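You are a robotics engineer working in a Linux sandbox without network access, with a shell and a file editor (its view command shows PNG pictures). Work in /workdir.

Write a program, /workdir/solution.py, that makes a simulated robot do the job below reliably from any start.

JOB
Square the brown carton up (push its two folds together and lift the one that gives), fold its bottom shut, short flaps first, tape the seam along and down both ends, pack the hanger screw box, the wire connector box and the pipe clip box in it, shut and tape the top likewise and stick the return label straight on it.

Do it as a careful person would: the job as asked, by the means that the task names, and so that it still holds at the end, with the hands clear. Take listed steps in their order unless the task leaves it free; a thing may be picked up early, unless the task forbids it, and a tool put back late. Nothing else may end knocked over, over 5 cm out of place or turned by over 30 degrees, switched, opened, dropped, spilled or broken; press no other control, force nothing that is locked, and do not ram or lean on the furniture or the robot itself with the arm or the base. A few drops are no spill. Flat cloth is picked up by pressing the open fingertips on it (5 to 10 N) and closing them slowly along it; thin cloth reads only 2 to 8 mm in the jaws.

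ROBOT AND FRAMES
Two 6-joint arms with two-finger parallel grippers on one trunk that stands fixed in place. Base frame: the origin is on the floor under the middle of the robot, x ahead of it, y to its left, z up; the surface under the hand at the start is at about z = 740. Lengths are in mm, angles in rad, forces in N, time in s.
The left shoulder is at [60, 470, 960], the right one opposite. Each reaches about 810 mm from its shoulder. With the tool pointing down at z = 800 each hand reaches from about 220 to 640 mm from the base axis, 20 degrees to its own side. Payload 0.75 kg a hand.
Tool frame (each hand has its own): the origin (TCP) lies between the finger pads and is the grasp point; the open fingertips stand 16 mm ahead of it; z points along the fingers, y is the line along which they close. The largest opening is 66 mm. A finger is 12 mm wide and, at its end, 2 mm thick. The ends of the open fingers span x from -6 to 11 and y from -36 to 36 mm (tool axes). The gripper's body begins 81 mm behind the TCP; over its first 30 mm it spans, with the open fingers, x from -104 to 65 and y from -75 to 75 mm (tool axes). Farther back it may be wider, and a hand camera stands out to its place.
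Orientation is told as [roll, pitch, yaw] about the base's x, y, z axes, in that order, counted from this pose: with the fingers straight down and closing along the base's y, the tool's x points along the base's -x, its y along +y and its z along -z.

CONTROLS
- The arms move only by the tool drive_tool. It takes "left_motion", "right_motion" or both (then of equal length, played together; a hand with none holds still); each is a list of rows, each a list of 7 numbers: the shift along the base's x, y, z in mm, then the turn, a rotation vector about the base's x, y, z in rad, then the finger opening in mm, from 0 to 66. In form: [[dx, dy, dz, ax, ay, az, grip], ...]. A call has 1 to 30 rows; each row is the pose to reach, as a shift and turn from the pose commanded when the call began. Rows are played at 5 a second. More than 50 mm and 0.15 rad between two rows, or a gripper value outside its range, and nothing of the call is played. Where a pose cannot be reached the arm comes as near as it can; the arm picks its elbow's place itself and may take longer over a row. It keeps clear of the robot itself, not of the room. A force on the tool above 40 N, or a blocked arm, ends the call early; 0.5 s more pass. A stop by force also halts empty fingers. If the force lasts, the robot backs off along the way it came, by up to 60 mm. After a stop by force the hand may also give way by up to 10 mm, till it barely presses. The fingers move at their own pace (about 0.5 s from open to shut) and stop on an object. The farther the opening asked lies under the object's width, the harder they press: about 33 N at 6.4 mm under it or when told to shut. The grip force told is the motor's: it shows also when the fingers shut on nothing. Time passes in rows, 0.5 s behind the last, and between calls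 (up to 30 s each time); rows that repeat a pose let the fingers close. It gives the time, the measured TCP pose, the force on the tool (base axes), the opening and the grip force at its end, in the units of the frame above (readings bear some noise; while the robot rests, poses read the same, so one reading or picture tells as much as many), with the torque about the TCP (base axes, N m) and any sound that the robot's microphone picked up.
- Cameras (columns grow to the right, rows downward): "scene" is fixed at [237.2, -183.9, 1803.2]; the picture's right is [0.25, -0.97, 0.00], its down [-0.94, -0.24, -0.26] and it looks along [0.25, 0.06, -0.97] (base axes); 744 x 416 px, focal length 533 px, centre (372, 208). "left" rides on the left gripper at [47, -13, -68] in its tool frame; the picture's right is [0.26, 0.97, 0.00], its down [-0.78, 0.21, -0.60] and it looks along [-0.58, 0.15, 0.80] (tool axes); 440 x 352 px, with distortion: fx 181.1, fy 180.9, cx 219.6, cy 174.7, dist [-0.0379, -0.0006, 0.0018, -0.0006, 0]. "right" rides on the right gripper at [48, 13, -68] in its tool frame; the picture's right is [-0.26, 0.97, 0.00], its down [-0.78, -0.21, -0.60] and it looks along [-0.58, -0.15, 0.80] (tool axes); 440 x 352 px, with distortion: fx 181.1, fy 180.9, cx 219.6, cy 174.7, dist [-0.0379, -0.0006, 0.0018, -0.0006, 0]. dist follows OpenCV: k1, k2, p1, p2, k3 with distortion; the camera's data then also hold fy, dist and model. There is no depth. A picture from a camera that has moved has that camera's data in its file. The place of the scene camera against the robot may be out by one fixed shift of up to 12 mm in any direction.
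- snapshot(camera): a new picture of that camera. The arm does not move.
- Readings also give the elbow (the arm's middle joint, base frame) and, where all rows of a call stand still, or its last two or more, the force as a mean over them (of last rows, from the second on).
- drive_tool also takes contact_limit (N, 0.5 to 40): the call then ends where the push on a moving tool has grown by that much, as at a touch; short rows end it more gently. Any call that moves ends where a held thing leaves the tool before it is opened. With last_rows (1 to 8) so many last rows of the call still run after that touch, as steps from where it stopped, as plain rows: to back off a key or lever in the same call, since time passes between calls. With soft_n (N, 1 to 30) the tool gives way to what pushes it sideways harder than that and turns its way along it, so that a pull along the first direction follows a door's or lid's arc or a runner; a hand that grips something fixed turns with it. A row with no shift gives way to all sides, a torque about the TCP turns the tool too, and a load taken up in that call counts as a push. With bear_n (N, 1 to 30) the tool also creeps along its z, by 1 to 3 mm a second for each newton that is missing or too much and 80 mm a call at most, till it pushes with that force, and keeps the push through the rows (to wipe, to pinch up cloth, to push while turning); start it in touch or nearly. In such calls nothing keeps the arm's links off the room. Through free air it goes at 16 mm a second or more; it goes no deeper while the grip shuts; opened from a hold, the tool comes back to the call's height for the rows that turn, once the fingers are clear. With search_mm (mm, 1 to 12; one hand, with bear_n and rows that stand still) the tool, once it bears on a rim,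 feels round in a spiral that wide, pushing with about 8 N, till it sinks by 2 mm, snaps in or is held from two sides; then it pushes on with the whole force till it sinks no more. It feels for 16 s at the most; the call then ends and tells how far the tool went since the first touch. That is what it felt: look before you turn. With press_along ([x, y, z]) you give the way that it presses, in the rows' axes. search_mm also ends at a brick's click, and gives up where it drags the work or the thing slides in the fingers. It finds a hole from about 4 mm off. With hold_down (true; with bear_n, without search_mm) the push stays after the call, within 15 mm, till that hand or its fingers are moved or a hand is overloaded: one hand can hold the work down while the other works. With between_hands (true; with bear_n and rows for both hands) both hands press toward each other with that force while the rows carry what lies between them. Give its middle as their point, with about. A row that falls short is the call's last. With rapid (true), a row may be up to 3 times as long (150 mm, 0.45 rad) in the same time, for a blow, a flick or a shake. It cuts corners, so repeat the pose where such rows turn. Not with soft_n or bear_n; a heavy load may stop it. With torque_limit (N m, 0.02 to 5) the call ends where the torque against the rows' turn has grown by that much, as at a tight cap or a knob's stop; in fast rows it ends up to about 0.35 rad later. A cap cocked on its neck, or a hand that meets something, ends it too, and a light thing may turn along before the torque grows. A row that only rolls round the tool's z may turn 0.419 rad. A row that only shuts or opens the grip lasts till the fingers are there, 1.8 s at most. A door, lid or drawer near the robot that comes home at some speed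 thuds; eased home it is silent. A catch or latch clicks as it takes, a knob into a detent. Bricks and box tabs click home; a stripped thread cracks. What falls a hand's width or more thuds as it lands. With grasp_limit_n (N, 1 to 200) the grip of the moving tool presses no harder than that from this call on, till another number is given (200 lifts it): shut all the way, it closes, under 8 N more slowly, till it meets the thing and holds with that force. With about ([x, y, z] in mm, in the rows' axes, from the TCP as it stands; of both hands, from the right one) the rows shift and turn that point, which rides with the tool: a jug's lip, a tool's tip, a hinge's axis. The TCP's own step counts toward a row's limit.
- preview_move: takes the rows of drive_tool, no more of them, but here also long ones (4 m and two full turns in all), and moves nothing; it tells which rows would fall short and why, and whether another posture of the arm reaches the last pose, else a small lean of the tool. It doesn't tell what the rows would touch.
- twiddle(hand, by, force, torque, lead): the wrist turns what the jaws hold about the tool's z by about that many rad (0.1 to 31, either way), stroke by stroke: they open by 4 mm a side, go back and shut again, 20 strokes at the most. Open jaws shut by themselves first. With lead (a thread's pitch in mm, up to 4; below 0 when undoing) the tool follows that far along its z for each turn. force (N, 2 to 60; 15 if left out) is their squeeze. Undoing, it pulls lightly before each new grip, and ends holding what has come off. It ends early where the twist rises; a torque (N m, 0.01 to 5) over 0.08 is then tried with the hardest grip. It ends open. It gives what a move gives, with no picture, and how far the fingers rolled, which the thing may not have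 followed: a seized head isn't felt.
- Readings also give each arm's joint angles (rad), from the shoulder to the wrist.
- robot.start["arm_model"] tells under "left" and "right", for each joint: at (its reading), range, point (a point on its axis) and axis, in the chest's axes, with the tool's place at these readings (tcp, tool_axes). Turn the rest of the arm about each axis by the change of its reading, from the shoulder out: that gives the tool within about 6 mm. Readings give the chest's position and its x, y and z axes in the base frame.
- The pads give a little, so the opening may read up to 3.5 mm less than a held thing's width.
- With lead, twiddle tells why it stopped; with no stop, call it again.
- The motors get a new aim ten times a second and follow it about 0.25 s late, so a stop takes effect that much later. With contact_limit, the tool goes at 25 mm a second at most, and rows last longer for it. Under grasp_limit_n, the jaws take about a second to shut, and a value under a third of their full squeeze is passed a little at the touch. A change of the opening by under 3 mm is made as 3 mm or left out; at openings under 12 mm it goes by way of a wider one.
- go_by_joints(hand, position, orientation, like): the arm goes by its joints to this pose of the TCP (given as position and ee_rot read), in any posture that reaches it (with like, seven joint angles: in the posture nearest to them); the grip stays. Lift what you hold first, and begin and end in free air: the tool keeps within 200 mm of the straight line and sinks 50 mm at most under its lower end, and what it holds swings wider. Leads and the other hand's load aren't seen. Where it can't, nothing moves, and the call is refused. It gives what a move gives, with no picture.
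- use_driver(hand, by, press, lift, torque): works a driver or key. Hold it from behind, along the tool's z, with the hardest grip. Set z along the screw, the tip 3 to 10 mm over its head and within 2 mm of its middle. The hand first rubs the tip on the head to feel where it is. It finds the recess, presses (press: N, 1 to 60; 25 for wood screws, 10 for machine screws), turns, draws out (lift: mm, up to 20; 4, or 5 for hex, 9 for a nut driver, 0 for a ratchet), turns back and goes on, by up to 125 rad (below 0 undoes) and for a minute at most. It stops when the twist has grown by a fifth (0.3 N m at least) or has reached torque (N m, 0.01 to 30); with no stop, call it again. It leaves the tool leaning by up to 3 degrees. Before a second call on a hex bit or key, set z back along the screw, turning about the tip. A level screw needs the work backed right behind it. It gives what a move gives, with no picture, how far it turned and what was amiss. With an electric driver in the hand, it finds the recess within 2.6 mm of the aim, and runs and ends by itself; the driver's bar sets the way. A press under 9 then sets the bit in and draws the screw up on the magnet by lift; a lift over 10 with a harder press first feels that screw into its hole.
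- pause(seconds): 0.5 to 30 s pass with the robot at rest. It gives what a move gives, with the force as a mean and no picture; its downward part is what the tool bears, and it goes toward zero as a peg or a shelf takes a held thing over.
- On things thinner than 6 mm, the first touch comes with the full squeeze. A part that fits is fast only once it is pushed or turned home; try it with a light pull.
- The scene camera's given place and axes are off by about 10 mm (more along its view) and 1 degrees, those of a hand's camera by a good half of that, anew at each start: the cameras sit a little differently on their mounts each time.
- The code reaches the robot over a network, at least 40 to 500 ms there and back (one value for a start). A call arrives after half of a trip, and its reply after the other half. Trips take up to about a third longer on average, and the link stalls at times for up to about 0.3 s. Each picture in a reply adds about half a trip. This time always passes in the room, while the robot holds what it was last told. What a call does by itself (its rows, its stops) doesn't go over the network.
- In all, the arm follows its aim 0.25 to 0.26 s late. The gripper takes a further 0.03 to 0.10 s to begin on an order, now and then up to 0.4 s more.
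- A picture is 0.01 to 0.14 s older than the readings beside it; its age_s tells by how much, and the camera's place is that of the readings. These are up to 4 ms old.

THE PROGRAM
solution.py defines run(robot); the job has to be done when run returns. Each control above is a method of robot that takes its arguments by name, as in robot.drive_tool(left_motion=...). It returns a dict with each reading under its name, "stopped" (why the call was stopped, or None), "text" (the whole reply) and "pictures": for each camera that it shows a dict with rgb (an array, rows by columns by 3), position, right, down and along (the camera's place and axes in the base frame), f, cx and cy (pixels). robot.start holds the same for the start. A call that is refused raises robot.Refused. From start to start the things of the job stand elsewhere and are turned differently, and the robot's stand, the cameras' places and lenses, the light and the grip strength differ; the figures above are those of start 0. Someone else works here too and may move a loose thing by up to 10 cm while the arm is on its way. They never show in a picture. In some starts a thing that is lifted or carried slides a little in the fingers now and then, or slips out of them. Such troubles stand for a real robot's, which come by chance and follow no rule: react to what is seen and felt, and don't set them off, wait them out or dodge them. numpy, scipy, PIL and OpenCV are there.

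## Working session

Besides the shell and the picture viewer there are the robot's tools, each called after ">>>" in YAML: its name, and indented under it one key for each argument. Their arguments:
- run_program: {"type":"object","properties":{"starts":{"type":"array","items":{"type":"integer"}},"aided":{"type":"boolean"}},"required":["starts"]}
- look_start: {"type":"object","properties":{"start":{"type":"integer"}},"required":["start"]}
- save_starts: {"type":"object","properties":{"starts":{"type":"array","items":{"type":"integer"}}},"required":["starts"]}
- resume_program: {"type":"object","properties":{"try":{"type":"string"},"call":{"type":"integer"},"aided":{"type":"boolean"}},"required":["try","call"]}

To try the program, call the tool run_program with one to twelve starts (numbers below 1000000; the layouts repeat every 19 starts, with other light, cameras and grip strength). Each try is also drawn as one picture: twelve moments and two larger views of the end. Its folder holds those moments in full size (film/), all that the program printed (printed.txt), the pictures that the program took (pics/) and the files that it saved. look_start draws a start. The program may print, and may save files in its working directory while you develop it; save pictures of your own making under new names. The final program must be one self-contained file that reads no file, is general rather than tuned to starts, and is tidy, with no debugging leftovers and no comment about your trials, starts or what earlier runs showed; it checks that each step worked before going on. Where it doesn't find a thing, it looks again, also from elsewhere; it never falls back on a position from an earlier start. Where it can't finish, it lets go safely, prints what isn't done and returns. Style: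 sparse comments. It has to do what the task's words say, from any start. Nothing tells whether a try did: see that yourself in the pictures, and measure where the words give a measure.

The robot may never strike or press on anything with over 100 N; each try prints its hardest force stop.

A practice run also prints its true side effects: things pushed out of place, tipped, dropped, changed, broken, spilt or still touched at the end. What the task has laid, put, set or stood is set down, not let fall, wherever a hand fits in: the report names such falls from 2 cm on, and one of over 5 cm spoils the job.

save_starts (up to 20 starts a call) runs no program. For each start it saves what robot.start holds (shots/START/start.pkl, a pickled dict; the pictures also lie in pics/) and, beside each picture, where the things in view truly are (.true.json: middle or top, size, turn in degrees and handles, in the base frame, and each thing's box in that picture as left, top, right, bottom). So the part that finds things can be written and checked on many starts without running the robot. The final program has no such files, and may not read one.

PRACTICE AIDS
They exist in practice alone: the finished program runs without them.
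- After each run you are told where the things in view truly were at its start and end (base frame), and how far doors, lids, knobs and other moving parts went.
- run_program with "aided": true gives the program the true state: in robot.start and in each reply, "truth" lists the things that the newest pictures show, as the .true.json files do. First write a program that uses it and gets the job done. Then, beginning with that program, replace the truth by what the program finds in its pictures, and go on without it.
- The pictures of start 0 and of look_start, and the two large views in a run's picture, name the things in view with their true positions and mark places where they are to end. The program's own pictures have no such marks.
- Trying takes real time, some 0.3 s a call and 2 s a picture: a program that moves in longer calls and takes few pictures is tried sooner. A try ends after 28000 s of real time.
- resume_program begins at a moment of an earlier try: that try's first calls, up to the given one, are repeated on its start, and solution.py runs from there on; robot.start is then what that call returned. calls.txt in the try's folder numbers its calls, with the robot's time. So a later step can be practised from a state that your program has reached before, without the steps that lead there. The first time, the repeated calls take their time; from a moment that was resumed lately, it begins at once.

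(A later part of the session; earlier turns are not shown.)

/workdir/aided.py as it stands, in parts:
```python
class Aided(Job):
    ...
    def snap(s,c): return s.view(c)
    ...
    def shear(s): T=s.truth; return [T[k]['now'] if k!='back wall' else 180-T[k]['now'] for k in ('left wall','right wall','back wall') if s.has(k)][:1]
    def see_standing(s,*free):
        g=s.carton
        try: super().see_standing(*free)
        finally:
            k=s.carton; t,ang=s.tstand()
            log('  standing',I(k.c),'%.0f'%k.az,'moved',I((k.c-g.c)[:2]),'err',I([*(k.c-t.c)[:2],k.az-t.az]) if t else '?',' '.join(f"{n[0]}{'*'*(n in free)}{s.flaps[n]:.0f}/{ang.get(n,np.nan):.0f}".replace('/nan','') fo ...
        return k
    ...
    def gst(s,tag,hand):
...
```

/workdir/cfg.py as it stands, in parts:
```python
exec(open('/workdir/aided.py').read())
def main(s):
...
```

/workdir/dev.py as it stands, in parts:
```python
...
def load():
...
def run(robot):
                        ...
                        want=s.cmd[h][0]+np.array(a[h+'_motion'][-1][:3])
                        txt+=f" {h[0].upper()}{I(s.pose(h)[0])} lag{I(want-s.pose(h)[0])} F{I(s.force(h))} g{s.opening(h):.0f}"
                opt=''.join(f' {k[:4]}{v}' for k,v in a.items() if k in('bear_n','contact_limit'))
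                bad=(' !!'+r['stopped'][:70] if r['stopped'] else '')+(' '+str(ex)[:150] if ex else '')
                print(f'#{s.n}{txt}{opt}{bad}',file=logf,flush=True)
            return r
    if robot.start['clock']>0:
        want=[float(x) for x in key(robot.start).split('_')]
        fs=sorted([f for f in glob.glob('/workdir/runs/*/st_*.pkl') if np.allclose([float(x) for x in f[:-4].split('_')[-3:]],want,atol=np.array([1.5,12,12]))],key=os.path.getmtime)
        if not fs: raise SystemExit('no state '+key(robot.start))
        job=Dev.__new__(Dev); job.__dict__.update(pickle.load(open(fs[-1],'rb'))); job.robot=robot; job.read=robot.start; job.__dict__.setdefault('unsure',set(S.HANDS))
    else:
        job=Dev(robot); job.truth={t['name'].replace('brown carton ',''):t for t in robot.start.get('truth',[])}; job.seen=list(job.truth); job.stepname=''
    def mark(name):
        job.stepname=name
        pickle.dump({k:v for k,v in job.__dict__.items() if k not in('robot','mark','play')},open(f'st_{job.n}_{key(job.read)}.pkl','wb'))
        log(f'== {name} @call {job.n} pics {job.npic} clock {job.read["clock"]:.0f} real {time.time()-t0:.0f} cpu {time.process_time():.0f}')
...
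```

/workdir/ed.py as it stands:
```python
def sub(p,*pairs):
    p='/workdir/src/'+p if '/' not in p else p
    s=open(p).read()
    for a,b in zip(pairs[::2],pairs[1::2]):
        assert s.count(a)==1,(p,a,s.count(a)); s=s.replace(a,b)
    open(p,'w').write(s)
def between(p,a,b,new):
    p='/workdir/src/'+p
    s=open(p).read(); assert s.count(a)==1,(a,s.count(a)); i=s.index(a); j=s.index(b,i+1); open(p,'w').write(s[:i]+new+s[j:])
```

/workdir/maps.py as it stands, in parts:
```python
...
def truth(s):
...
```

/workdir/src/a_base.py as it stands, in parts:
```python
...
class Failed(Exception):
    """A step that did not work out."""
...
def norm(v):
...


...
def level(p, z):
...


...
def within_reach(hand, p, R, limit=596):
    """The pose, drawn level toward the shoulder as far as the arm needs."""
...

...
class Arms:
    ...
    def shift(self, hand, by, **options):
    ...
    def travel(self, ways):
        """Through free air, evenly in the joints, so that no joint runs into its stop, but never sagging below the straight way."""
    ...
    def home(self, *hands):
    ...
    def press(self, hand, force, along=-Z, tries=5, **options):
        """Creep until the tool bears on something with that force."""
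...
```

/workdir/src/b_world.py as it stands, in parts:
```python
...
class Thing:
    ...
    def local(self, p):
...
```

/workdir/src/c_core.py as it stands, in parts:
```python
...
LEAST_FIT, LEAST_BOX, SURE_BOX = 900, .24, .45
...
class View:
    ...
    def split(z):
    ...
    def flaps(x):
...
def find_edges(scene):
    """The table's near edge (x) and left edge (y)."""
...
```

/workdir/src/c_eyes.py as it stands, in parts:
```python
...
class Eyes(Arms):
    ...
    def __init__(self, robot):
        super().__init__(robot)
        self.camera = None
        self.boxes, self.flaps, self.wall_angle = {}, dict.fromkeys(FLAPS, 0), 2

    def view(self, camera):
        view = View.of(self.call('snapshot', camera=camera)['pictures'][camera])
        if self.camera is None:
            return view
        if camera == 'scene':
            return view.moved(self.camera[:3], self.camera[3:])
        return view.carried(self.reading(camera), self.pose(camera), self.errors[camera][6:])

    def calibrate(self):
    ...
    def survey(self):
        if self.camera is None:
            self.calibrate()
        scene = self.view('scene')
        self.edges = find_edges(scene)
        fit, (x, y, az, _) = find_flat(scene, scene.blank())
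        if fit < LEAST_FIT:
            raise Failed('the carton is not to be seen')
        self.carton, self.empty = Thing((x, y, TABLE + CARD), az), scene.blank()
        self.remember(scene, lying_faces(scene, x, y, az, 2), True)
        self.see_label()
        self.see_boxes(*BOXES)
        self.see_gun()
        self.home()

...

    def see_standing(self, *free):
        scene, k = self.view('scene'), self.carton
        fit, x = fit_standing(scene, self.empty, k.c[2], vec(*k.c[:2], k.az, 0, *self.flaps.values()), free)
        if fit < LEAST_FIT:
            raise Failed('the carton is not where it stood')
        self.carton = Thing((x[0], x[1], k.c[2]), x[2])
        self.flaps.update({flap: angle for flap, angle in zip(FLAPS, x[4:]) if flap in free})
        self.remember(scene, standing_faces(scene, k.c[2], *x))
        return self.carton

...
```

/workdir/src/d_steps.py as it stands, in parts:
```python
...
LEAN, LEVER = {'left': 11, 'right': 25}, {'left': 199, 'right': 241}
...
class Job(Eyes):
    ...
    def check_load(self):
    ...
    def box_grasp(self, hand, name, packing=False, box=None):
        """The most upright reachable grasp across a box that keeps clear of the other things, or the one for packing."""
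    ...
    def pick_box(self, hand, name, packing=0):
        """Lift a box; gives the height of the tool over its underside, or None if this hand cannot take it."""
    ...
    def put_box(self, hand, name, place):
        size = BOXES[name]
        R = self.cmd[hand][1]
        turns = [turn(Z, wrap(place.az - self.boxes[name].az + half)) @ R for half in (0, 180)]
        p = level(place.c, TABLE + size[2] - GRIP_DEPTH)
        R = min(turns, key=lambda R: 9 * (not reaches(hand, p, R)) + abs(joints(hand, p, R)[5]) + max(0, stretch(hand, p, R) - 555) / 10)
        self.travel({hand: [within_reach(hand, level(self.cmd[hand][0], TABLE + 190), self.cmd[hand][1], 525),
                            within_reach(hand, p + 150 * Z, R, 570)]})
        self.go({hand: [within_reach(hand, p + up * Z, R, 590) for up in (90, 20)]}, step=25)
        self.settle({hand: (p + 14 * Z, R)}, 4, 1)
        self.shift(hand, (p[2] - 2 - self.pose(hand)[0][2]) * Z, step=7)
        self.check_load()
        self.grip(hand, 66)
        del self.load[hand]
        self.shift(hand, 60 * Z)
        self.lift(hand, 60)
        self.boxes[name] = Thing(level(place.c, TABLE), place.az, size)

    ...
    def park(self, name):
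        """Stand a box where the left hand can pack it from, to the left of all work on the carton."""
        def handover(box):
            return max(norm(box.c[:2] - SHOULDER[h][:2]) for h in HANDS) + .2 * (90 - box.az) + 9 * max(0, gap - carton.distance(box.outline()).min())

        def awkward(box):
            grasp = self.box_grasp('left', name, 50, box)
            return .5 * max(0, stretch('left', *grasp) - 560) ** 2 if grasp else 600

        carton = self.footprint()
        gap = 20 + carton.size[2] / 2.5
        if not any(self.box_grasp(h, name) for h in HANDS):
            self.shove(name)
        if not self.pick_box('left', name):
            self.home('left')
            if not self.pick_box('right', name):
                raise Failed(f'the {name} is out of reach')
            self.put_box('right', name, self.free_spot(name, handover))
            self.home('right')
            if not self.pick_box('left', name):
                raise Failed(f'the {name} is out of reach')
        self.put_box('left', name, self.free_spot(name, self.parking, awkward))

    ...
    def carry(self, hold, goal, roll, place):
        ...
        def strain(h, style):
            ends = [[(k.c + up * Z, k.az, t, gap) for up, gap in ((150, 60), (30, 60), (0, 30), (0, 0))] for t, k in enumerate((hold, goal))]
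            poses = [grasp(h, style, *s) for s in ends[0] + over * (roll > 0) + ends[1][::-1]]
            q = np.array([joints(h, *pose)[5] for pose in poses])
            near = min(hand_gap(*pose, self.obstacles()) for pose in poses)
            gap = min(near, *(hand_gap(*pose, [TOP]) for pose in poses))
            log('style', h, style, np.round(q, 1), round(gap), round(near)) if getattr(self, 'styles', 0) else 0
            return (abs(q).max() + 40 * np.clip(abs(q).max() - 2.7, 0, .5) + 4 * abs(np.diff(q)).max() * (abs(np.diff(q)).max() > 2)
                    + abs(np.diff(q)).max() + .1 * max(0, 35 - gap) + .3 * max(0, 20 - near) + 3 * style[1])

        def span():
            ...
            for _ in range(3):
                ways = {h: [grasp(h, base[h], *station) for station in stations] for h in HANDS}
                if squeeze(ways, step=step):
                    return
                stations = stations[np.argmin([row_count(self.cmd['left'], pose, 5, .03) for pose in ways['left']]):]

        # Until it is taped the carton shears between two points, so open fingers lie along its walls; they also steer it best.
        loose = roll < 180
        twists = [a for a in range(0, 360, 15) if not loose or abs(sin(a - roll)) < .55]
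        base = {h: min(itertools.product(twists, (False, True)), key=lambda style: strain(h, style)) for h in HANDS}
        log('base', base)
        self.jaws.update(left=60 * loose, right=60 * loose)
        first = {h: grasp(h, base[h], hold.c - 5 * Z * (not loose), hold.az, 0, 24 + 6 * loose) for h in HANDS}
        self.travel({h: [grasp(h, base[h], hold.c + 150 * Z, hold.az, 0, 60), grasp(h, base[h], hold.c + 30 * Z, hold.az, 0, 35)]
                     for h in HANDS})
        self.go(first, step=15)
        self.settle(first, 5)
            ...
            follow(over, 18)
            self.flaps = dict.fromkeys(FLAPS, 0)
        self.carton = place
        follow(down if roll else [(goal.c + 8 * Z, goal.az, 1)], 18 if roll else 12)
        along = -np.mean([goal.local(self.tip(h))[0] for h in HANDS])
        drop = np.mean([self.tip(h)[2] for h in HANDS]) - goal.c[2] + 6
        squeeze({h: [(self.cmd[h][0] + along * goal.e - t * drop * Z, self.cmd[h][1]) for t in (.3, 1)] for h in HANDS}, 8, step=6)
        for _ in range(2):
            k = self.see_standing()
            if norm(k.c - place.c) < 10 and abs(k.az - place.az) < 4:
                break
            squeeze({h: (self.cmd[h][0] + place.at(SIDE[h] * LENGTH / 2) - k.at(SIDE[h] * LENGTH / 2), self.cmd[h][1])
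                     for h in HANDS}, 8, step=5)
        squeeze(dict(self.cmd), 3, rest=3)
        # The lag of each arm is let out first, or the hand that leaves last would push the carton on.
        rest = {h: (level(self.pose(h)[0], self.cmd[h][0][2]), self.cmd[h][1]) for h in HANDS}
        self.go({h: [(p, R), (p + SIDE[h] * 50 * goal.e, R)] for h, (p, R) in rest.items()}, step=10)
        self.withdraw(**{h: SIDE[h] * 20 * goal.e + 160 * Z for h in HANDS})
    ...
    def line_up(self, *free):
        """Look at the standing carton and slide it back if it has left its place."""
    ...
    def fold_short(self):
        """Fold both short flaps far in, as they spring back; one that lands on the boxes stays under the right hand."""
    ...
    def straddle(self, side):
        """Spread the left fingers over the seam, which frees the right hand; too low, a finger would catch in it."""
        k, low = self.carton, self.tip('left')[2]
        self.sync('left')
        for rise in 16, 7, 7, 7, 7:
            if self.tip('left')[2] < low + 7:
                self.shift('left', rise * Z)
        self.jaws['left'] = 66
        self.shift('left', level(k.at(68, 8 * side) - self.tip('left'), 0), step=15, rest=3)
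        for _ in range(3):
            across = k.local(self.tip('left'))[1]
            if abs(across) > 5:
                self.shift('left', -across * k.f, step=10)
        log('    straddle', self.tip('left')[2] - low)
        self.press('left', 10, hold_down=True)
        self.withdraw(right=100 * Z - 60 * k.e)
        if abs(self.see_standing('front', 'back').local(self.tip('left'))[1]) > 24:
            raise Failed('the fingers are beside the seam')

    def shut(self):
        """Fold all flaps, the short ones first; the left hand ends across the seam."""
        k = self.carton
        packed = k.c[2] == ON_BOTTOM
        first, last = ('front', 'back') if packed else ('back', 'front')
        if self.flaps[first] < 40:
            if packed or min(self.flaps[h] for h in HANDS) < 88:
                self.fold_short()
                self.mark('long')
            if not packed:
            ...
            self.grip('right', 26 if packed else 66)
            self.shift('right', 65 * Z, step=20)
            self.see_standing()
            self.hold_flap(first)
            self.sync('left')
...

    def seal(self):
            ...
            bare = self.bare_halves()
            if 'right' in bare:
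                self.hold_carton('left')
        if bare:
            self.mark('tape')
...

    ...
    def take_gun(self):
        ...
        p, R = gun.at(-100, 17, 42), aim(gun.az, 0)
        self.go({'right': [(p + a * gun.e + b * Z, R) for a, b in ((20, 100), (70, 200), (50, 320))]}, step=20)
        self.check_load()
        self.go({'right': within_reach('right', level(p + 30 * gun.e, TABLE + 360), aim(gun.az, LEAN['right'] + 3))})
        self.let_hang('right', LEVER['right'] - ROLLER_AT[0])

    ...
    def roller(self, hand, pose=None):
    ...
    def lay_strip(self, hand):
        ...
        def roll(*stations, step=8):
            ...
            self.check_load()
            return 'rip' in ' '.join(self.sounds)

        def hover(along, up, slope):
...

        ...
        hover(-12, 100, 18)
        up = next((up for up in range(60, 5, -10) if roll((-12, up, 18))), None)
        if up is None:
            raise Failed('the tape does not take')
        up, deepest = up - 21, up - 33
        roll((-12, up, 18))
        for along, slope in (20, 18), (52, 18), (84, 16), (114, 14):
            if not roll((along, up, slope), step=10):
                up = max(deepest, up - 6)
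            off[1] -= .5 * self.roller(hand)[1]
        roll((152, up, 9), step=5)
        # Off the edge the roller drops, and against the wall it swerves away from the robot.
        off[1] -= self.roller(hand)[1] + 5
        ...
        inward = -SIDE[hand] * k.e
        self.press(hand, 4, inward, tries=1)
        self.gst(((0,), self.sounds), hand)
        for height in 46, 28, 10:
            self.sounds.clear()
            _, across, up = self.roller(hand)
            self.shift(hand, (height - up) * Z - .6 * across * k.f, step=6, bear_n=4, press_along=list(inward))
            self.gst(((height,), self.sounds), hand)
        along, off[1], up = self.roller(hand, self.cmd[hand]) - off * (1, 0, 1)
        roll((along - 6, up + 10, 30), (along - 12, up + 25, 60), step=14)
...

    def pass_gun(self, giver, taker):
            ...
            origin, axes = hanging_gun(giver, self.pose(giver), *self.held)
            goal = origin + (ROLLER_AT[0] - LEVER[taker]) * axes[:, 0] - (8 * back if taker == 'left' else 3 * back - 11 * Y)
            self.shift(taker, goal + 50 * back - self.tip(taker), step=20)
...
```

```bash
cd /workdir && cat > /tmp/e1.py <<'EOF'
from ed import sub
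f='src/d_steps.py'
sub(f,"""            log('style', h, style, np.round(q, 1), round(gap), round(near)) if getattr(self, 'styles', 0) else 0
            return (abs(q).max() + 40 * np.clip(abs(q).max() - 2.7, 0, .5) + 4 * abs(np.diff(q)).max() * (abs(np.diff(q)).max() > 2)
                    + abs(np.diff(q)).max() + .1 * max(0, 35 - gap) + .3 * max(0, 20 - near) + 3 * style[1])
""","""            wrist = abs(q).max() + 40 * max(0, abs(q).max() - 2.7) + 4 * abs(np.diff(q)).max()
            return wrist + .1 * max(0, 35 - gap) + .3 * max(0, 20 - near) + style[1] * (3 + 3 * loose * abs(sin(style[0] - roll)))
""",
"""        twists = [a for a in range(0, 360, 15) if not loose or abs(sin(a - roll)) < .55]""",
"""        twists = [a for a in range(0, 360, 15) if not loose or abs(sin(a - roll)) < .55] if roll else [0, 180]""",
"""        self.go({'right': [(p + a * gun.e + b * Z, R) for a, b in ((20, 100), (70, 200), (50, 320))]}, step=20)
        self.check_load()
        self.go({'right': within_reach('right', level(p + 30 * gun.e, TABLE + 360), aim(gun.az, LEAN['right'] + 3))})
""","""        self.go({'right': [within_reach('right', p + a * gun.e + b * Z, R, 555) for a, b in ((20, 100), (70, 200), (50, 320))]}, step=20)
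        self.check_load()
        self.travel({'right': within_reach('right', level(p + 30 * gun.e, TABLE + 360), aim(gun.az, LEAN['right'] + 3), 555)})
""",
"""(8 * back if taker == 'left' else 3 * back - 11 * Y)""","""(19 * back if taker == 'left' else 3 * back - 11 * Y)""",
"""            return 'rip' in ' '.join(self.sounds)
""","""            return ' '.join(self.sounds)
""",
"""        up = next((up for up in range(60, 5, -10) if roll((-12, up, 18))), None)""",
"""        up = next((up for up in range(60, 5, -10) if 'rip' in roll((-12, up, 18))), None)""",
"""        up, deepest = up - 21, up - 33
        roll((-12, up, 18))
        for along, slope in (20, 18), (52, 18), (84, 16), (114, 14):
            if not roll((along, up, slope), step=10):
                up = max(deepest, up - 6)
            off[1] -= .5 * self.roller(hand)[1]
        roll((152, up, 9), step=5)
""","""        up, deepest = up - 23 - 4 * self.tapings, up - 42
        roll((-12, up, 18))
        for again in True, False:
            heard = ''
            for along, slope in (20, 18), (52, 18), (84, 16), (114, 14):
                up = max(deepest, up - 4 * (along == 84) - 6 * ('rip' not in heard and along > 20))
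                heard = roll((along, up, slope), step=10)
                off[1] -= .5 * self.roller(hand)[1]
                if again and 'snap' in heard and along > 20:
                    # The strip broke off where the roller bore too lightly.
                    up = max(deepest, up - 6)
                    roll((along, up + 55, 18), (0, up + 55, 18), (0, up, 18), step=12)
                    break
            else:
                break
        roll((152, up, 9), step=5)
""",
"""        self.press(hand, 4, inward, tries=1)
        self.gst(((0,), self.sounds), hand)
        for height in 46, 28, 10:
            self.sounds.clear()
            _, across, up = self.roller(hand)
            self.shift(hand, (height - up) * Z - .6 * across * k.f, step=6, bear_n=4, press_along=list(inward))
            self.gst(((height,), self.sounds), hand)
""","""        for force in vec(4, 7) + (k.c[2] == ON_BOTTOM) + self.tapings:
            self.sounds.clear()
            self.press(hand, force, inward, tries=1)
            self.gst(((0,), self.sounds), hand)
            for height in 46, 28, 10:
                _, across, up = self.roller(hand)
                self.shift(hand, (height - up) * Z - .6 * across * k.f, step=6, bear_n=force, press_along=list(inward))
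                self.gst(((height,), self.sounds), hand)
            if 'rip' in ' '.join(self.sounds).split('snap')[0]:
                break
""",
"""            self.shift('right', 65 * Z, step=20)
            self.see_standing()
""","""            self.shift('right', 65 * Z, step=20)
            self.see_standing(hidden=True)
""",
"""        if abs(self.see_standing('front', 'back').local(self.tip('left'))[1]) > 24:""",
"""        if abs(self.see_standing('front', 'back', hidden=True).local(self.tip('left'))[1]) > 24:""",
"""            k = self.see_standing()
            if norm(k.c - place.c) < 10""","""            k = self.see_standing(hidden=True)
            if norm(k.c - place.c) < 10""",
"""        self.check_load()
        k = self.see_standing()
        R = aim(k.az + 180, plan['tilt'])""","""        self.check_load()
        k = self.see_standing(hidden=True)
        R = aim(k.az + 180, plan['tilt'])""",
"""        if 'right' in bare:
            self.see_standing()
""","""        if 'right' in bare:
            self.see_standing(hidden=True)
""",
"""            self.see_standing('front', 'back')
            if min(self.flaps.values()) < 70:""","""            self.see_standing('front', 'back', hidden=True)
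            if min(self.flaps.values()) < 70:""",
"""        if not self.pick_box('left', name):
            self.home('left')
            if not self.pick_box('right', name):
                raise Failed(f'the {name} is out of reach')""","""        far = norm((self.boxes[name].c - SHOULDER['left'])[:2]) > 600 and self.box_grasp('right', name)
        if far or not self.pick_box('left', name):
            self.home('left')
            if not self.pick_box('right', name):
                raise Failed(f'the {name} is out of reach')""")
f='src/c_eyes.py'
sub(f,"""    def see_standing(self, *free):""","""    def see_standing(self, *free, hidden=False):""",
"""        if fit < LEAST_FIT:
            raise Failed('the carton is not where it stood')""","""        log('fit', round(fit)) if fit < 1.5 * LEAST_FIT else 0
        if fit < LEAST_FIT * (.3 if hidden else 1):
            raise Failed('the carton is not where it stood')""",
"""        if self.camera is None:
            self.calibrate()
        scene = self.view('scene')
        self.edges = find_edges(scene)
""","""        if self.camera is None:
            self.calibrate()
        scene = self.view('scene')
        self.edges = self.edges or find_edges(scene)
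""",
"""        self.camera = None
""","""        self.camera = self.edges = None
""")
sub('aided.py',"""    def see_standing(s,*free):
        g=s.carton
        try: super().see_standing(*free)""","""    def see_standing(s,*free,**kw):
        g=s.carton
        try: super().see_standing(*free,**kw)""")
EOF
PYTHONPATH=. python3 /tmp/e1.py; sed -n '/^def find_edges/,/^def hang/p' src/c_core.py; python3 tcarry.py 0 0 4; grep -A1 '^#.* g5[56] R.* g[25][56]$' runs/124_start*/log.txt | grep 'standing.*l\*[89]' | sed 's/runs.124_start//; s/log.txt-//' | cut -c1-100
python3 - <<'EOF'
import json,glob
t=json.load(open(glob.glob('/workdir/shots/8/*scene*.true.json')[0])) if glob.glob('/workdir/shots/8/*scene*.true.json') else None
print(t if not t else [ (x['name'],x.get('centre'),x.get('size')) for x in (t if isinstance(t,list) else t['things'])])
EOF
```

```text
def find_edges(scene):
    """The table's near edge (x) and left edge (y)."""
    points, (light, red, yellow) = ground(), scene.tones(1.)
    wood = scene.sample(np.float32((red + yellow > .16) & (light > np.percentile(light, 85) - .6)), points)
    x, y = points[0, :, 0], points[:, 0, 1]
    edge = x[np.argmax(wood[(y > -150) & (y < 200)].mean(0) > .4)]
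    bare = (wood[:, (x > edge + 15) & (x < edge + 280)].mean(1) < .35) & (y > 150)
    return edge, y[np.argmax(bare)] if bare.any() else y[-1]


def hanging_gun(hand, pose, lean, along, across, aside):
124_start41 [395. -60. 875.] 90 [array([530., 258.]), array([410., 258.]), array([575., 168.])]
base {'left': (270, True), 'right': (120, False)}
124_start42 [390. -60. 875.] 90 [array([560., 158.]), array([365., 188.]), array([470., 188.])]
base {'left': (270, True), 'right': (120, False)}
124_start44 [340. -60. 875.] 90 [array([328.8, 244.3]), array([624. , 247.5]), array([522.8, 248.2])]
base {'left': (270, True), 'right': (120, False)}
124_start45 [350. -60. 875.] 90 [array([360., 210.]), array([480., 210.]), array([585., 210.])]
base {'left': (270, True), 'right': (120, False)}
38/  standing (388,-57,875) 88 moved (-6,3) err ? l*96 r*96 f0 b0 []
39/  standing (391,-57,875) 89 moved (-7,2) err ? l*91 r*95 f0 b0 []
42/  standing (336,-24,875) 123 moved (-2,2) err ? l*87 r*97 f0 b0 [90.5]
44/  standing (342,-58,875) 92 moved (-5,2) err ? l*90 r*97 f0 b0 []
45/  standing (341,-65,875) 87 moved (-2,2) err ? l*94 r*95 f0 b0 [88.8]
46/  standing (266,-70,875) 91 moved (-106,-11) err ? l*96 r*86 f0 b0 []
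48/  standing (394,-58,875) 89 moved (-2,1) err ? l*91 r*97 f0 b0 []
49/  standing (429,-39,875) 91 moved (-8,1) err ? l*95 r*90 f0 b0 []
52/  standing (351,-124,875) 91 moved (-19,34) err ? l*98 r*92 f0 b0 [87.7]
54/  standing (351,-61,875) 91 moved (-3,2) err ? l*97 r*93 f0 b0 []
NoneTraceback (most recent call last):
  File "/tmp/e1.py", line 115, in <module>
    sub('aided.py',"""    def see_standing(s,*free):
    ~~~^^^^^^^^^^^^^^^^^^^^^^^^^^^^^^^^^^^^^^^^^^^^^
            g=s.carton
            ^^^^^^^^^^
            try: super().see_standing(*free)""","""    def see_standing(s,*free,**kw):
            ^^^^^^^^^^^^^^^^^^^^^^^^^^^^^^^^^^^^^^^^^^^^^^^^^^^^^^^^^^^^^^^^^^^^^^^^^^
            g=s.carton
            ^^^^^^^^^^
            try: super().see_standing(*free,**kw)""")
            ^^^^^^^^^^^^^^^^^^^^^^^^^^^^^^^^^^^^^^^^^
  File "/workdir/ed.py", line 3, in sub
    s=open(p).read()
      ~~~~^^^
FileNotFoundError: [Errno 2] No such file or directory: '/workdir/src/aided.py'
```

```bash
cd /workdir && sed -i 's/def see_standing(s,\*free):/def see_standing(s,*free,**kw):/; s/try: super().see_standing(\*free)/try: super().see_standing(*free,**kw)/' aided.py && cat > cfg.py <<'EOF'
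exec(open('/workdir/aided.py').read())
def main(s):
    def peek(tag):
        s.snap('scene'); log('   ',tag,[(n[:6],I(s.truth[n]['pivot']),round(s.truth[n]['now'])) for n in s.seen if n.endswith('bottom flap') and 'pivot' in s.truth[n]])
    go=s.go
    def go2(ways,**o):
        r=go(ways,**o)
        if o.get('step') in (6,14,25) and len(ways)==2: peek('')
        return r
    s.line_up(*HANDS); s.go=go2
    try: s.fold_short()
    finally: del s.go
EOF
python3 -c "
import pickle,glob
d=pickle.load(open(glob.glob('/workdir/runs/124_start46/p/*scene.pkl')[3],'rb')); print([(t['name'],t.get('centre'),t.get('size')) for t in d['truth']])"
```

```text
[('brown carton', [292.0, -67.0, 726.0], [240.0, 101.0, 4.0]), ('hanger screw box', [523.0, 312.0, 760.0], [105.0, 55.0, 40.0]), ('wire connector box', [509.0, 226.0, 760.0], [85.0, 52.0, 40.0]), ('pipe clip box', [402.0, 313.0, 758.0], [80.0, 50.0, 36.0]), ('return label', [531.0, -9.0, 815.0], [76.0, 114.0, 0.0])]
```

>>> resume_program:
  try: "124_start46"
  call: 229
  aided: true

```text
start 46: the program ran to its end; ended at 524 s after 41 calls; force stops 1, the hardest at 40 N; side effects: none; picture: runs/125_start46/film.png
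truly, at the start (base frame, mm): brown carton middle [449.0, -309.0, 742.0], turned -79.0 degrees; hanger screw box middle [378.0, 168.0, 760.0], turned -101.0 degrees; brown carton inside top [405.0, -318.0, 828.0], turned -79.0 degrees; wire connector box middle [445.0, 16.0, 760.0], turned -90.0 degrees; pipe clip box middle [391.0, -130.0, 758.0], turned -4.0 degrees; return label middle [531.0, -9.0, 815.0], turned -96.0 degrees; label feeder middle [557.0, -11.0, 777.0], turned -96.0 degrees; brown carton left bottom flap middle [353.0, -292.0, 749.0], turned to 0.0 degrees (shut 90.0, open 0.0); brown carton front bottom flap middle [357.0, -327.0, 742.0], turned to 0.0 degrees (shut 90.0, open 0.0); brown carton left wall middle [442.0, -274.0, 749.0], turned to 2.0 degrees (shut 90.0, open 0.0); brown carton back bottom flap middle [390.0, -494.0, 752.0], turned to 0.0 degrees (shut 90.0, open 0.0); brown carton left top flap middle [530.0, -256.0, 749.0], turned to 0.0 degrees (shut 90.0, open 0.0); brown carton back wall middle [482.0, -475.0, 752.0], turned to 178.0 degrees (shut 90.0, open 0.0); brown carton front top flap middle [541.0, -290.0, 742.0], turned to 0.0 degrees (shut 90.0, open 0.0); brown carton back top flap middle [574.0, -457.0, 752.0], turned to 0.0 degrees (shut 90.0, open 0.0)
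truly, at the end (base frame, mm): brown carton middle [373.0, -212.0, 742.0], turned -68.0 degrees; hanger screw box middle [523.0, 312.0, 760.0], turned -1.0 degrees; brown carton inside top [332.0, -229.0, 828.0], turned -68.0 degrees; wire connector box middle [509.0, 226.0, 760.0], turned -84.0 degrees; pipe clip box middle [402.0, 313.0, 758.0], turned 179.0 degrees; return label middle [531.0, -9.0, 815.0], turned -96.0 degrees; brown carton right bottom flap middle [350.0, -392.0, 820.0], turned to -6.5 degrees (shut 90.0, open 0.0); brown carton back bottom flap middle [313.0, -306.0, 887.0], turned to 20.8 degrees (shut 90.0, open 0.0); brown carton back wall middle [398.0, -272.0, 903.0], turned to 112.4 degrees (shut 90.0, open 0.0); brown carton back top flap middle [485.0, -237.0, 903.0], turned to -0.4 degrees (shut 90.0, open 0.0); brown carton right top flap middle [514.0, -320.0, 822.0], turned to 1.2 degrees (shut 90.0, open 0.0)
truly, parts that move: brown carton left bottom flap turns from 90 (shut) to 0 (open) degrees: 0 at the start, -0.1 to 8.8 on the way, 1.4 at the end; brown carton front bottom flap turns from 90 (shut) to 0 (open) degrees: 0 at the start, -10.7 to 0 on the way, -1.4 at the end; brown carton left wall turns from 90 (shut) to 0 (open) degrees: 2 at the start, 2 to 135 on the way, 75.7 at the end; brown carton back bottom flap turns from 90 (shut) to 0 (open) degrees: 0 at the start, -1.4 to 48.9 on the way, 20.8 at the end; brown carton left top flap turns from 90 (shut) to 0 (open) degrees: 0 at the start, -8.8 to 0 on the way, -1.2 at the end; brown carton back wall turns from 90 (shut) to 0 (open) degrees: 178 at the start, 45 to 178 on the way, 112.4 at the end; brown carton front top flap turns from 90 (shut) to 0 (open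) degrees: 0 at the start, 0 to 10.2 on the way, 2.1 at the end; brown carton back top flap turns from 90 (shut) to 0 (open) degrees: 0 at the start, -0.5 to 1 on the way, -0.4 at the end
```

```bash
cd /workdir && ls runs/125_start46 && cut -c1-170 runs/125_start46/log.txt | head -40; cat runs/125_start46/printed.txt | head; grep -n '!!' runs/124_start46/log.txt | head -3 | cut -c1-200
```

```text
calls.txt
film
film.png
log.txt
p
pics
printed.txt
solution.py
st_305_523.9_291_260.pkl
times.txt
  standing (349,-54,875) 85 moved (8,11) err ? l*-7 r*0 f0 b0 []
excess 63.6 (350,-60,875) 90
#266 L(365,159,1034) lag(-1,-11,5) F(-6,5,-2) g56 R(333,-259,1038) lag(-2,1,9) F(2,-0,4) g56
#267 L(362,113,986) lag(-0,-3,1) F(-0,-1,3) g56 R(336,-213,990) lag(1,1,0) F(0,0,4) g56
#268 L(363,110,985) lag(0,-3,3) F(-0,1,4) g56 R(337,-211,988) lag(-0,1,3) F(3,1,4) g56
#269 L(360,90,989) lag(1,-4,8) F(-6,7,-3) g56 R(336,-198,990) lag(1,4,7) F(-8,-5,-3) g56
     [('left b', '(411,62,942)', 0), ('right ', '(402,-181,942)', 0), ('front ', '(327,-56,907)', 0), ('back b', '(483,-63,984)', 0)]
#271 L(362,85,989) lag(-3,-8,9) F(-7,9,-3) g56 R(337,-191,991) lag(0,6,8) F(-6,-7,-2) g56
     [('left b', '(411,64,942)', 3), ('right ', '(400,-180,942)', 5), ('front ', '(327,-53,907)', 0), ('back b', '(482,-62,984)', 0)]
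#273 L(361,77,991) lag(-8,-12,8) F(-6,12,-2) g56 R(337,-185,991) lag(-1,10,7) F(-7,-10,-2) g56
     [('left b', '(415,59,942)', 8), ('right ', '(427,-184,942)', 13), ('front ', '(342,-55,907)', 0), ('back b', '(497,-70,984)', 0)]
#275 L(348,58,989) lag(-0,-5,9) F(-6,8,-2) g56 R(331,-168,991) lag(3,5,6) F(-7,-6,-1) g56
     [('left b', '(343,35,924)', 2), ('right ', '(409,-199,923)', 0), ('back b', '(434,-91,987)', -1), ('front ', '(312,-75,865)', 0)]
#277 L(353,53,985) lag(2,-5,8) F(-7,8,-1) g56 R(337,-162,987) lag(3,4,7) F(-7,-6,-0) g56
     [('left b', '(349,37,926)', 2), ('right ', '(415,-198,925)', 0), ('back b', '(442,-89,988)', -1), ('front ', '(316,-74,869)', 0)]
#279 L(354,42,980) lag(1,-5,8) F(-7,8,-1) g56 R(337,-151,981) lag(4,4,6) F(-6,-7,-1) g56
     [('left b', '(340,24,926)', 2), ('back b', '(444,-97,986)', 0), ('right ', '(423,-205,925)', 0), ('front ', '(314,-86,871)', 0)]
#281 L(355,31,970) lag(-0,-5,8) F(-6,9,-0) g56 R(341,-140,972) lag(2,4,5) F(-6,-7,-1) g56
     [('left b', '(346,16,926)', 2), ('back b', '(454,-112,981)', 0), ('right ', '(431,-212,925)', 0), ('front ', '(318,-85,876)', 0)]
#283 L(356,24,958) lag(-3,-6,4) F(-3,8,5) g56 R(348,-134,962) lag(-5,7,0) F(-2,-7,6) g56
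     [('left b', '(354,10,924)', 2), ('back b', '(466,-123,974)', 5), ('front ', '(326,-85,880)', 0), ('right ', '(443,-216,923)', -1)]
#285 L(359,23,943) lag(-9,-8,3) F(0,4,5) g56 R(350,-130,951) lag(-12,10,-5) F(1,-6,12) g55
     [('left b', '(353,3,921)', 2), ('front ', '(334,-92,875)', 0), ('back b', '(474,-123,971)', 11), ('right ', '(460,-215,920)', -4)]
#287 L(365,32,922) lag(-19,-21,8) F(-7,18,3) g56 R(349,-133,933) lag(-19,17,-5) F(-7,-16,10) g55
     [('front ', '(339,-89,880)', 0), ('left b', '(359,6,923)', 2), ('back b', '(483,-118,971)', 27), ('right ', '(466,-212,922)', -12)]
#289 L(359,35,909) lag(-24,-25,7) F(-8,22,6) g55 R(342,-136,915) lag(-19,19,-0) F(-8,-16,6) g54
     [('front ', '(346,-110,867)', -2), ('left b', '(353,-1,919)', 1), ('back b', '(479,-104,978)', 40), ('right ', '(478,-210,921)', -15)]
#291 L(353,33,907) lag(-24,-17,-2) F(-5,19,8) g55 R(343,-148,905) lag(-21,22,-1) F(-7,-21,8) g54
     [('front ', '(350,-115,860)', -5), ('left b', '(349,-8,915)', 1), ('back b', '(478,-107,977)', 44), ('right ', '(484,-211,917)', -18)]
#293 L(347,38,901) lag(-14,-13,-5) F(-8,18,10) g55 R(341,-156,898) lag(-23,23,-3) F(-8,-22,9) g54
     [('front ', '(353,-118,855)', -9), ('left b', '(346,-12,912)', 1), ('back b', '(476,-107,976)', 48), ('right ', '(488,-210,914)', -19)]
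#295 L(346,44,897) lag(-4,-3,-5) F(-3,5,11) g55 R(340,-156,896) lag(-23,16,-5) F(0,-12,11) g55
     [('front ', '(352,-119,854)', -11), ('left b', '(344,-12,912)', 2), ('back b', '(473,-106,977)', 49), ('right ', '(486,-209,914)', -19)]
#298 L(353,19,941) lag(1,2,19) F(8,-12,-1) g56 R(342,-127,947) lag(7,-1,19) F(9,9,-3) g56
     [('left b', '(352,-26,923)', 1), ('front ', '(366,-141,861)', -1), ('back b', '(480,-109,989)', 20), ('right ', '(498,-221,922)', -8)]
#300 L(360,68,1011) lag(-1,1,0) F(5,-6,-3) g56 R(337,-177,1016) lag(-2,2,2) F(-1,0,-6) g56
     [('back b', '(455,-141,991)', 20), ('left b', '(320,-66,930)', 1), ('front ', '(334,-185,875)', -1), ('right ', '(472,-256,929)', -8)]
#302 L(295,470,1106) lag(-1,8,-15) F(7,-0,3) g56 R(264,-570,1102) lag(-2,3,-18) F(7,-1,3) g56
  standing (398,-0,875) 90 moved (49,54) err (-81,239,-22) l*97 r*29/-6 f0/21 b0 [67.6]
Traceback (most recent call last):
48:#56 L(371,172,841) lag(4,-4,4) F(3,-3,1) g24 !!stopped in row 4 (left hand): the held thing left the tool; the comman
49:#57 L(373,169,795) lag(0,1,-21) F(6,-4,3) g0 !!stopped in row 7 (left hand): the force on the tool passed its limit a
115:#124 L(359,8,831) lag(3,-5,23) F(-3,4,-1) g15 !!stopped in row 5 (left hand): the held thing left the tool; the comman
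```

```bash
cd /workdir && sed -i "s#glob.glob('/workdir/runs/\*/st_\*.pkl')#glob.glob('/workdir/runs/*_start%s/st_*.pkl'%open('/workdir/resume.txt').read().strip())#" dev.py && echo 46 > resume.txt && grep -n 'resume.txt' dev.py | cut -c1-160; rm runs/125_start46/st_*
```

```text
47:        fs=sorted([f for f in glob.glob('/workdir/runs/*_start%s/st_*.pkl'%open('/workdir/resume.txt').read().strip()) if np.allclose([float(x) for x in f[:-
```

>>> resume_program:
  try: "124_start46"
  call: 229
  aided: true

```text
start 46: the program ran to its end; ended at 551 s after 50 calls; force stops 0; side effects: rt carton right bottom is still touched; picture: runs/126_start46/film.png
truly, at the start (base frame, mm): brown carton middle [449.0, -309.0, 742.0], turned -79.0 degrees; hanger screw box middle [378.0, 168.0, 760.0], turned -101.0 degrees; brown carton inside top [405.0, -318.0, 828.0], turned -79.0 degrees; wire connector box middle [445.0, 16.0, 760.0], turned -90.0 degrees; pipe clip box middle [391.0, -130.0, 758.0], turned -4.0 degrees; return label middle [531.0, -9.0, 815.0], turned -96.0 degrees; label feeder middle [557.0, -11.0, 777.0], turned -96.0 degrees; brown carton left bottom flap middle [353.0, -292.0, 749.0], turned to 0.0 degrees (shut 90.0, open 0.0); brown carton front bottom flap middle [357.0, -327.0, 742.0], turned to 0.0 degrees (shut 90.0, open 0.0); brown carton left wall middle [442.0, -274.0, 749.0], turned to 2.0 degrees (shut 90.0, open 0.0); brown carton back bottom flap middle [390.0, -494.0, 752.0], turned to 0.0 degrees (shut 90.0, open 0.0); brown carton left top flap middle [530.0, -256.0, 749.0], turned to 0.0 degrees (shut 90.0, open 0.0); brown carton back wall middle [482.0, -475.0, 752.0], turned to 178.0 degrees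 (shut 90.0, open 0.0); brown carton front top flap middle [541.0, -290.0, 742.0], turned to 0.0 degrees (shut 90.0, open 0.0); brown carton back top flap middle [574.0, -457.0, 752.0], turned to 0.0 degrees (shut 90.0, open 0.0)
truly, at the end (base frame, mm): hanger screw box middle [523.0, 312.0, 760.0], turned -1.0 degrees; wire connector box middle [509.0, 226.0, 760.0], turned -84.0 degrees; pipe clip box middle [402.0, 313.0, 758.0], turned 179.0 degrees; return label middle [531.0, -9.0, 815.0], turned -96.0 degrees
truly, parts that move: brown carton left bottom flap turns from 90 (shut) to 0 (open) degrees: 0 at the start, -0.1 to 65.1 on the way, 55.3 at the end; brown carton front bottom flap turns from 90 (shut) to 0 (open) degrees: 0 at the start, -0.2 to 0 on the way, -0.2 at the end; brown carton left wall turns from 90 (shut) to 0 (open) degrees: 2 at the start, 2 to 94.8 on the way, 88.2 at the end; brown carton back bottom flap turns from 90 (shut) to 0 (open) degrees: 0 at the start, -1.4 to 4.6 on the way, -1.4 at the end; brown carton left top flap turns from 90 (shut) to 0 (open) degrees: 0 at the start, -3.4 to 0 on the way, -1.4 at the end; brown carton back wall turns from 90 (shut) to 0 (open) degrees: 178 at the start, 85.2 to 178 on the way, 91.8 at the end; brown carton front top flap turns from 90 (shut) to 0 (open) degrees: 0 at the start, 0 to 9.1 on the way, 3.8 at the end; brown carton back top flap turns from 90 (shut) to 0 (open) degrees: 0 at the start, -4.5 to 0.3 on the way, -4.5 at the end
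```

```bash
cd /workdir && cut -c1-150 runs/126_start46/log.txt | sed "s/'//g" | head -60
```

```text
  standing (379,-59,875) 91 moved (1,0) err ? l*-2 r*-2 f0 b0 []
excess 3314.4 (365,-60,875) 90
base {left: (180, False), right: (180, False)}
#231 L(373,119,899) lag(-2,-3,1) F(-5,3,4) g60 R(381,-235,903) lag(-12,14,-5) F(2,-1,3) g60
#232 L(372,114,870) lag(3,-4,5) F(-5,2,5) g60 R(378,-231,872) lag(3,2,4) F(-6,-2,5) g60
#233 L(377,111,875) lag(2,-4,5) F(-5,3,6) g60 R(383,-229,874) lag(3,2,4) F(-5,-1,5) g60
#234 L(376,90,874) lag(3,-3,6) F(-6,4,4) g60 R(382,-209,875) lag(3,2,3) F(-6,-2,4) g60
#235 L(387,80,873) lag(-8,7,6) F(-6,14,7) g60 R(391,-198,875) lag(-5,-9,3) F(-8,-13,7) g60 bear10
#236 L(388,80,873) lag(-8,7,6) F(-6,14,5) g60 R(391,-198,875) lag(-6,-9,3) F(-6,-12,6) g60 bear10
span 246.6 [array([123.3,  11.8,  -1.7]), array([-123.3,    9.9,   -0.4])]
#237 L(382,80,870) lag(-17,-0,13) F(7,6,-10) g60 R(377,-199,874) lag(-13,-1,9) F(7,-8,-10) g60 bear10
#238 L(382,81,871) lag(-17,-1,9) F(0,14,-4) g60 R(378,-199,874) lag(-13,-2,6) F(2,-13,-4) g60 bear8
  standing (378,-53,875) 88 moved (13,7) err (-63,10,1) l-2/-0 r-2/0 f0/-0 b0 [93.7]
#240 L(372,76,868) lag(-25,-3,12) F(8,12,-8) g60 R(371,-204,871) lag(-15,-4,9) F(6,-10,-12) g60 bear8
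  standing (366,-59,875) 88 moved (-12,-5) err (-9,5,1) l-2/-0 r-2/0 f0/-0 b0 [94.8]
#242 L(367,75,868) lag(-19,-3,13) F(7,6,-9) g60 R(368,-204,871) lag(-12,-3,9) F(6,-8,-10) g60 bear3
#243 L(367,111,870) lag(-1,14,10) F(6,-3,-8) g60 R(371,-241,874) lag(-2,-13,6) F(6,2,-9) g60
#244 L(367,131,1030) lag(2,1,1) F(1,0,-7) g60 R(373,-260,1032) lag(3,-1,-3) F(0,1,-6) g60
#245 L(293,469,1100) lag(1,1,-6) F(7,-1,3) g60 R(264,-570,1095) lag(6,-14,6) F(7,-2,6) g60
SLIDE from (379,-59,875) 91 to (365,-60,875) 90
  standing (368,-60,875) 88 moved (2,-2) err ? l-2 r-2 f0 b0 [92.3]
#249 L(373,148,1032) lag(-2,-6,10) F(-6,6,-2) g56 R(359,-268,1034) lag(7,7,3) F(-6,-3,-2) g56
#250 L(371,101,985) lag(1,-2,5) F(1,-1,5) g56 R(362,-221,989) lag(0,2,1) F(2,-1,4) g56
#251 L(373,100,986) lag(1,-2,9) F(-8,6,-1) g56 R(364,-219,988) lag(0,1,2) F(2,-0,4) g56
#252 L(372,99,986) lag(1,-2,12) F(-1,1,-2) g56 R(364,-219,988) lag(0,-0,3) F(1,1,2) g56
#253 L(370,83,989) lag(2,-3,8) F(-7,7,-2) g56 R(361,-204,991) lag(3,4,7) F(-7,-5,-3) g56
     [(right , (395,-187,942), 0), (left b, (402,57,942), 0), (front , (319,-67,907), 0), (back b, (475,-64,984), 0)]
#255 L(372,77,991) lag(-0,-5,8) F(-7,8,-4) g56 R(362,-197,992) lag(1,5,7) F(-7,-6,-3) g56
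     [(right , (394,-186,942), 2), (left b, (403,57,942), 1), (front , (319,-64,907), 0), (back b, (475,-65,984), 0)]
#257 L(375,73,989) lag(-6,-12,9) F(-8,12,-2) g56 R(366,-193,991) lag(-3,11,7) F(-8,-10,-2) g56
     [(right , (394,-186,942), 8), (left b, (403,57,942), 7), (front , (319,-64,907), 0), (back b, (475,-65,984), 0)]
#259 L(379,68,988) lag(-17,-20,9) F(-8,18,-0) g56 R(367,-188,989) lag(-9,20,8) F(-8,-16,1) g56
     [(left b, (403,57,942), 15), (right , (394,-186,942), 17), (front , (319,-64,907), 0), (back b, (475,-65,984), 0)]
#261 L(368,49,985) lag(-17,-19,8) F(-8,14,0) g56 R(359,-168,986) lag(-8,17,8) F(-6,-12,0) g56
     [(right , (389,-185,940), 44), (left b, (402,58,940), 44), (front , (316,-63,904), 0), (back b, (471,-64,983), 0)]
#263 L(365,37,984) lag(-16,-18,4) F(-7,19,3) g56 R(360,-157,983) lag(-8,16,5) F(-9,-16,5) g55
     [(right , (391,-187,941), 56), (left b, (403,56,941), 52), (front , (318,-64,905), 0), (back b, (473,-67,983), 1)]
#265 L(374,32,981) lag(-24,-24,-3) F(-5,19,10) g55 R(372,-155,980) lag(-19,24,-2) F(-10,-21,11) g55
     [(right , (400,-188,941), 60), (left b, (410,56,941), 56), (front , (324,-64,908), 0), (back b, (482,-68,981), 3)]
#267 L(381,28,974) lag(-39,-32,-11) F(-10,30,17) g55 R(382,-152,974) lag(-39,37,-11) F(-5,-26,16) g55
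     [(right , (408,-189,937), 65), (left b, (416,55,937), 61), (front , (331,-65,906), 0), (back b, (490,-69,976), 5)]
#269 L(385,27,971) lag(-57,-41,-25) F(-1,1,-0) g56 R(384,-150,971) lag(-59,51,-25) F(-4,-3,0) g55 !!stopped in row 5 (right hand): the arm was blocked
     [(right , (411,-189,937), 69), (left b, (420,55,937), 65), (front , (336,-64,902), 0), (back b, (492,-69,979), 1)]
#272 L(369,13,952) lag(1,-0,9) F(10,-11,0) g56 R(368,-132,954) lag(-2,-1,6) F(8,6,-1) g56
     [(left b, (450,54,936), 61), (right , (453,-190,936), 62), (front , (380,-66,886), 0), (back b, (518,-70,992), -1)]
#274 L(372,62,1022) lag(-2,1,0) F(2,-3,-4) g56 R(364,-182,1023) lag(4,-1,1) F(0,2,-5) g56
     [(left b, (424,56,928), 55), (right , (420,-188,928), 56), (back b, (480,-70,993), -1), (front , (359,-62,868), 0)]
#276 L(294,468,1108) lag(-1,6,-20) F(7,-0,3) g56 R(265,-571,1101) lag(-8,-5,-8) F(6,-3,4) g56
  standing (292,-69,875) 88 moved (-75,-9) err ? l*92 r*93 f0 b0 []
== end @call 279 pics 63 clock 551 real 106 cpu 6
```

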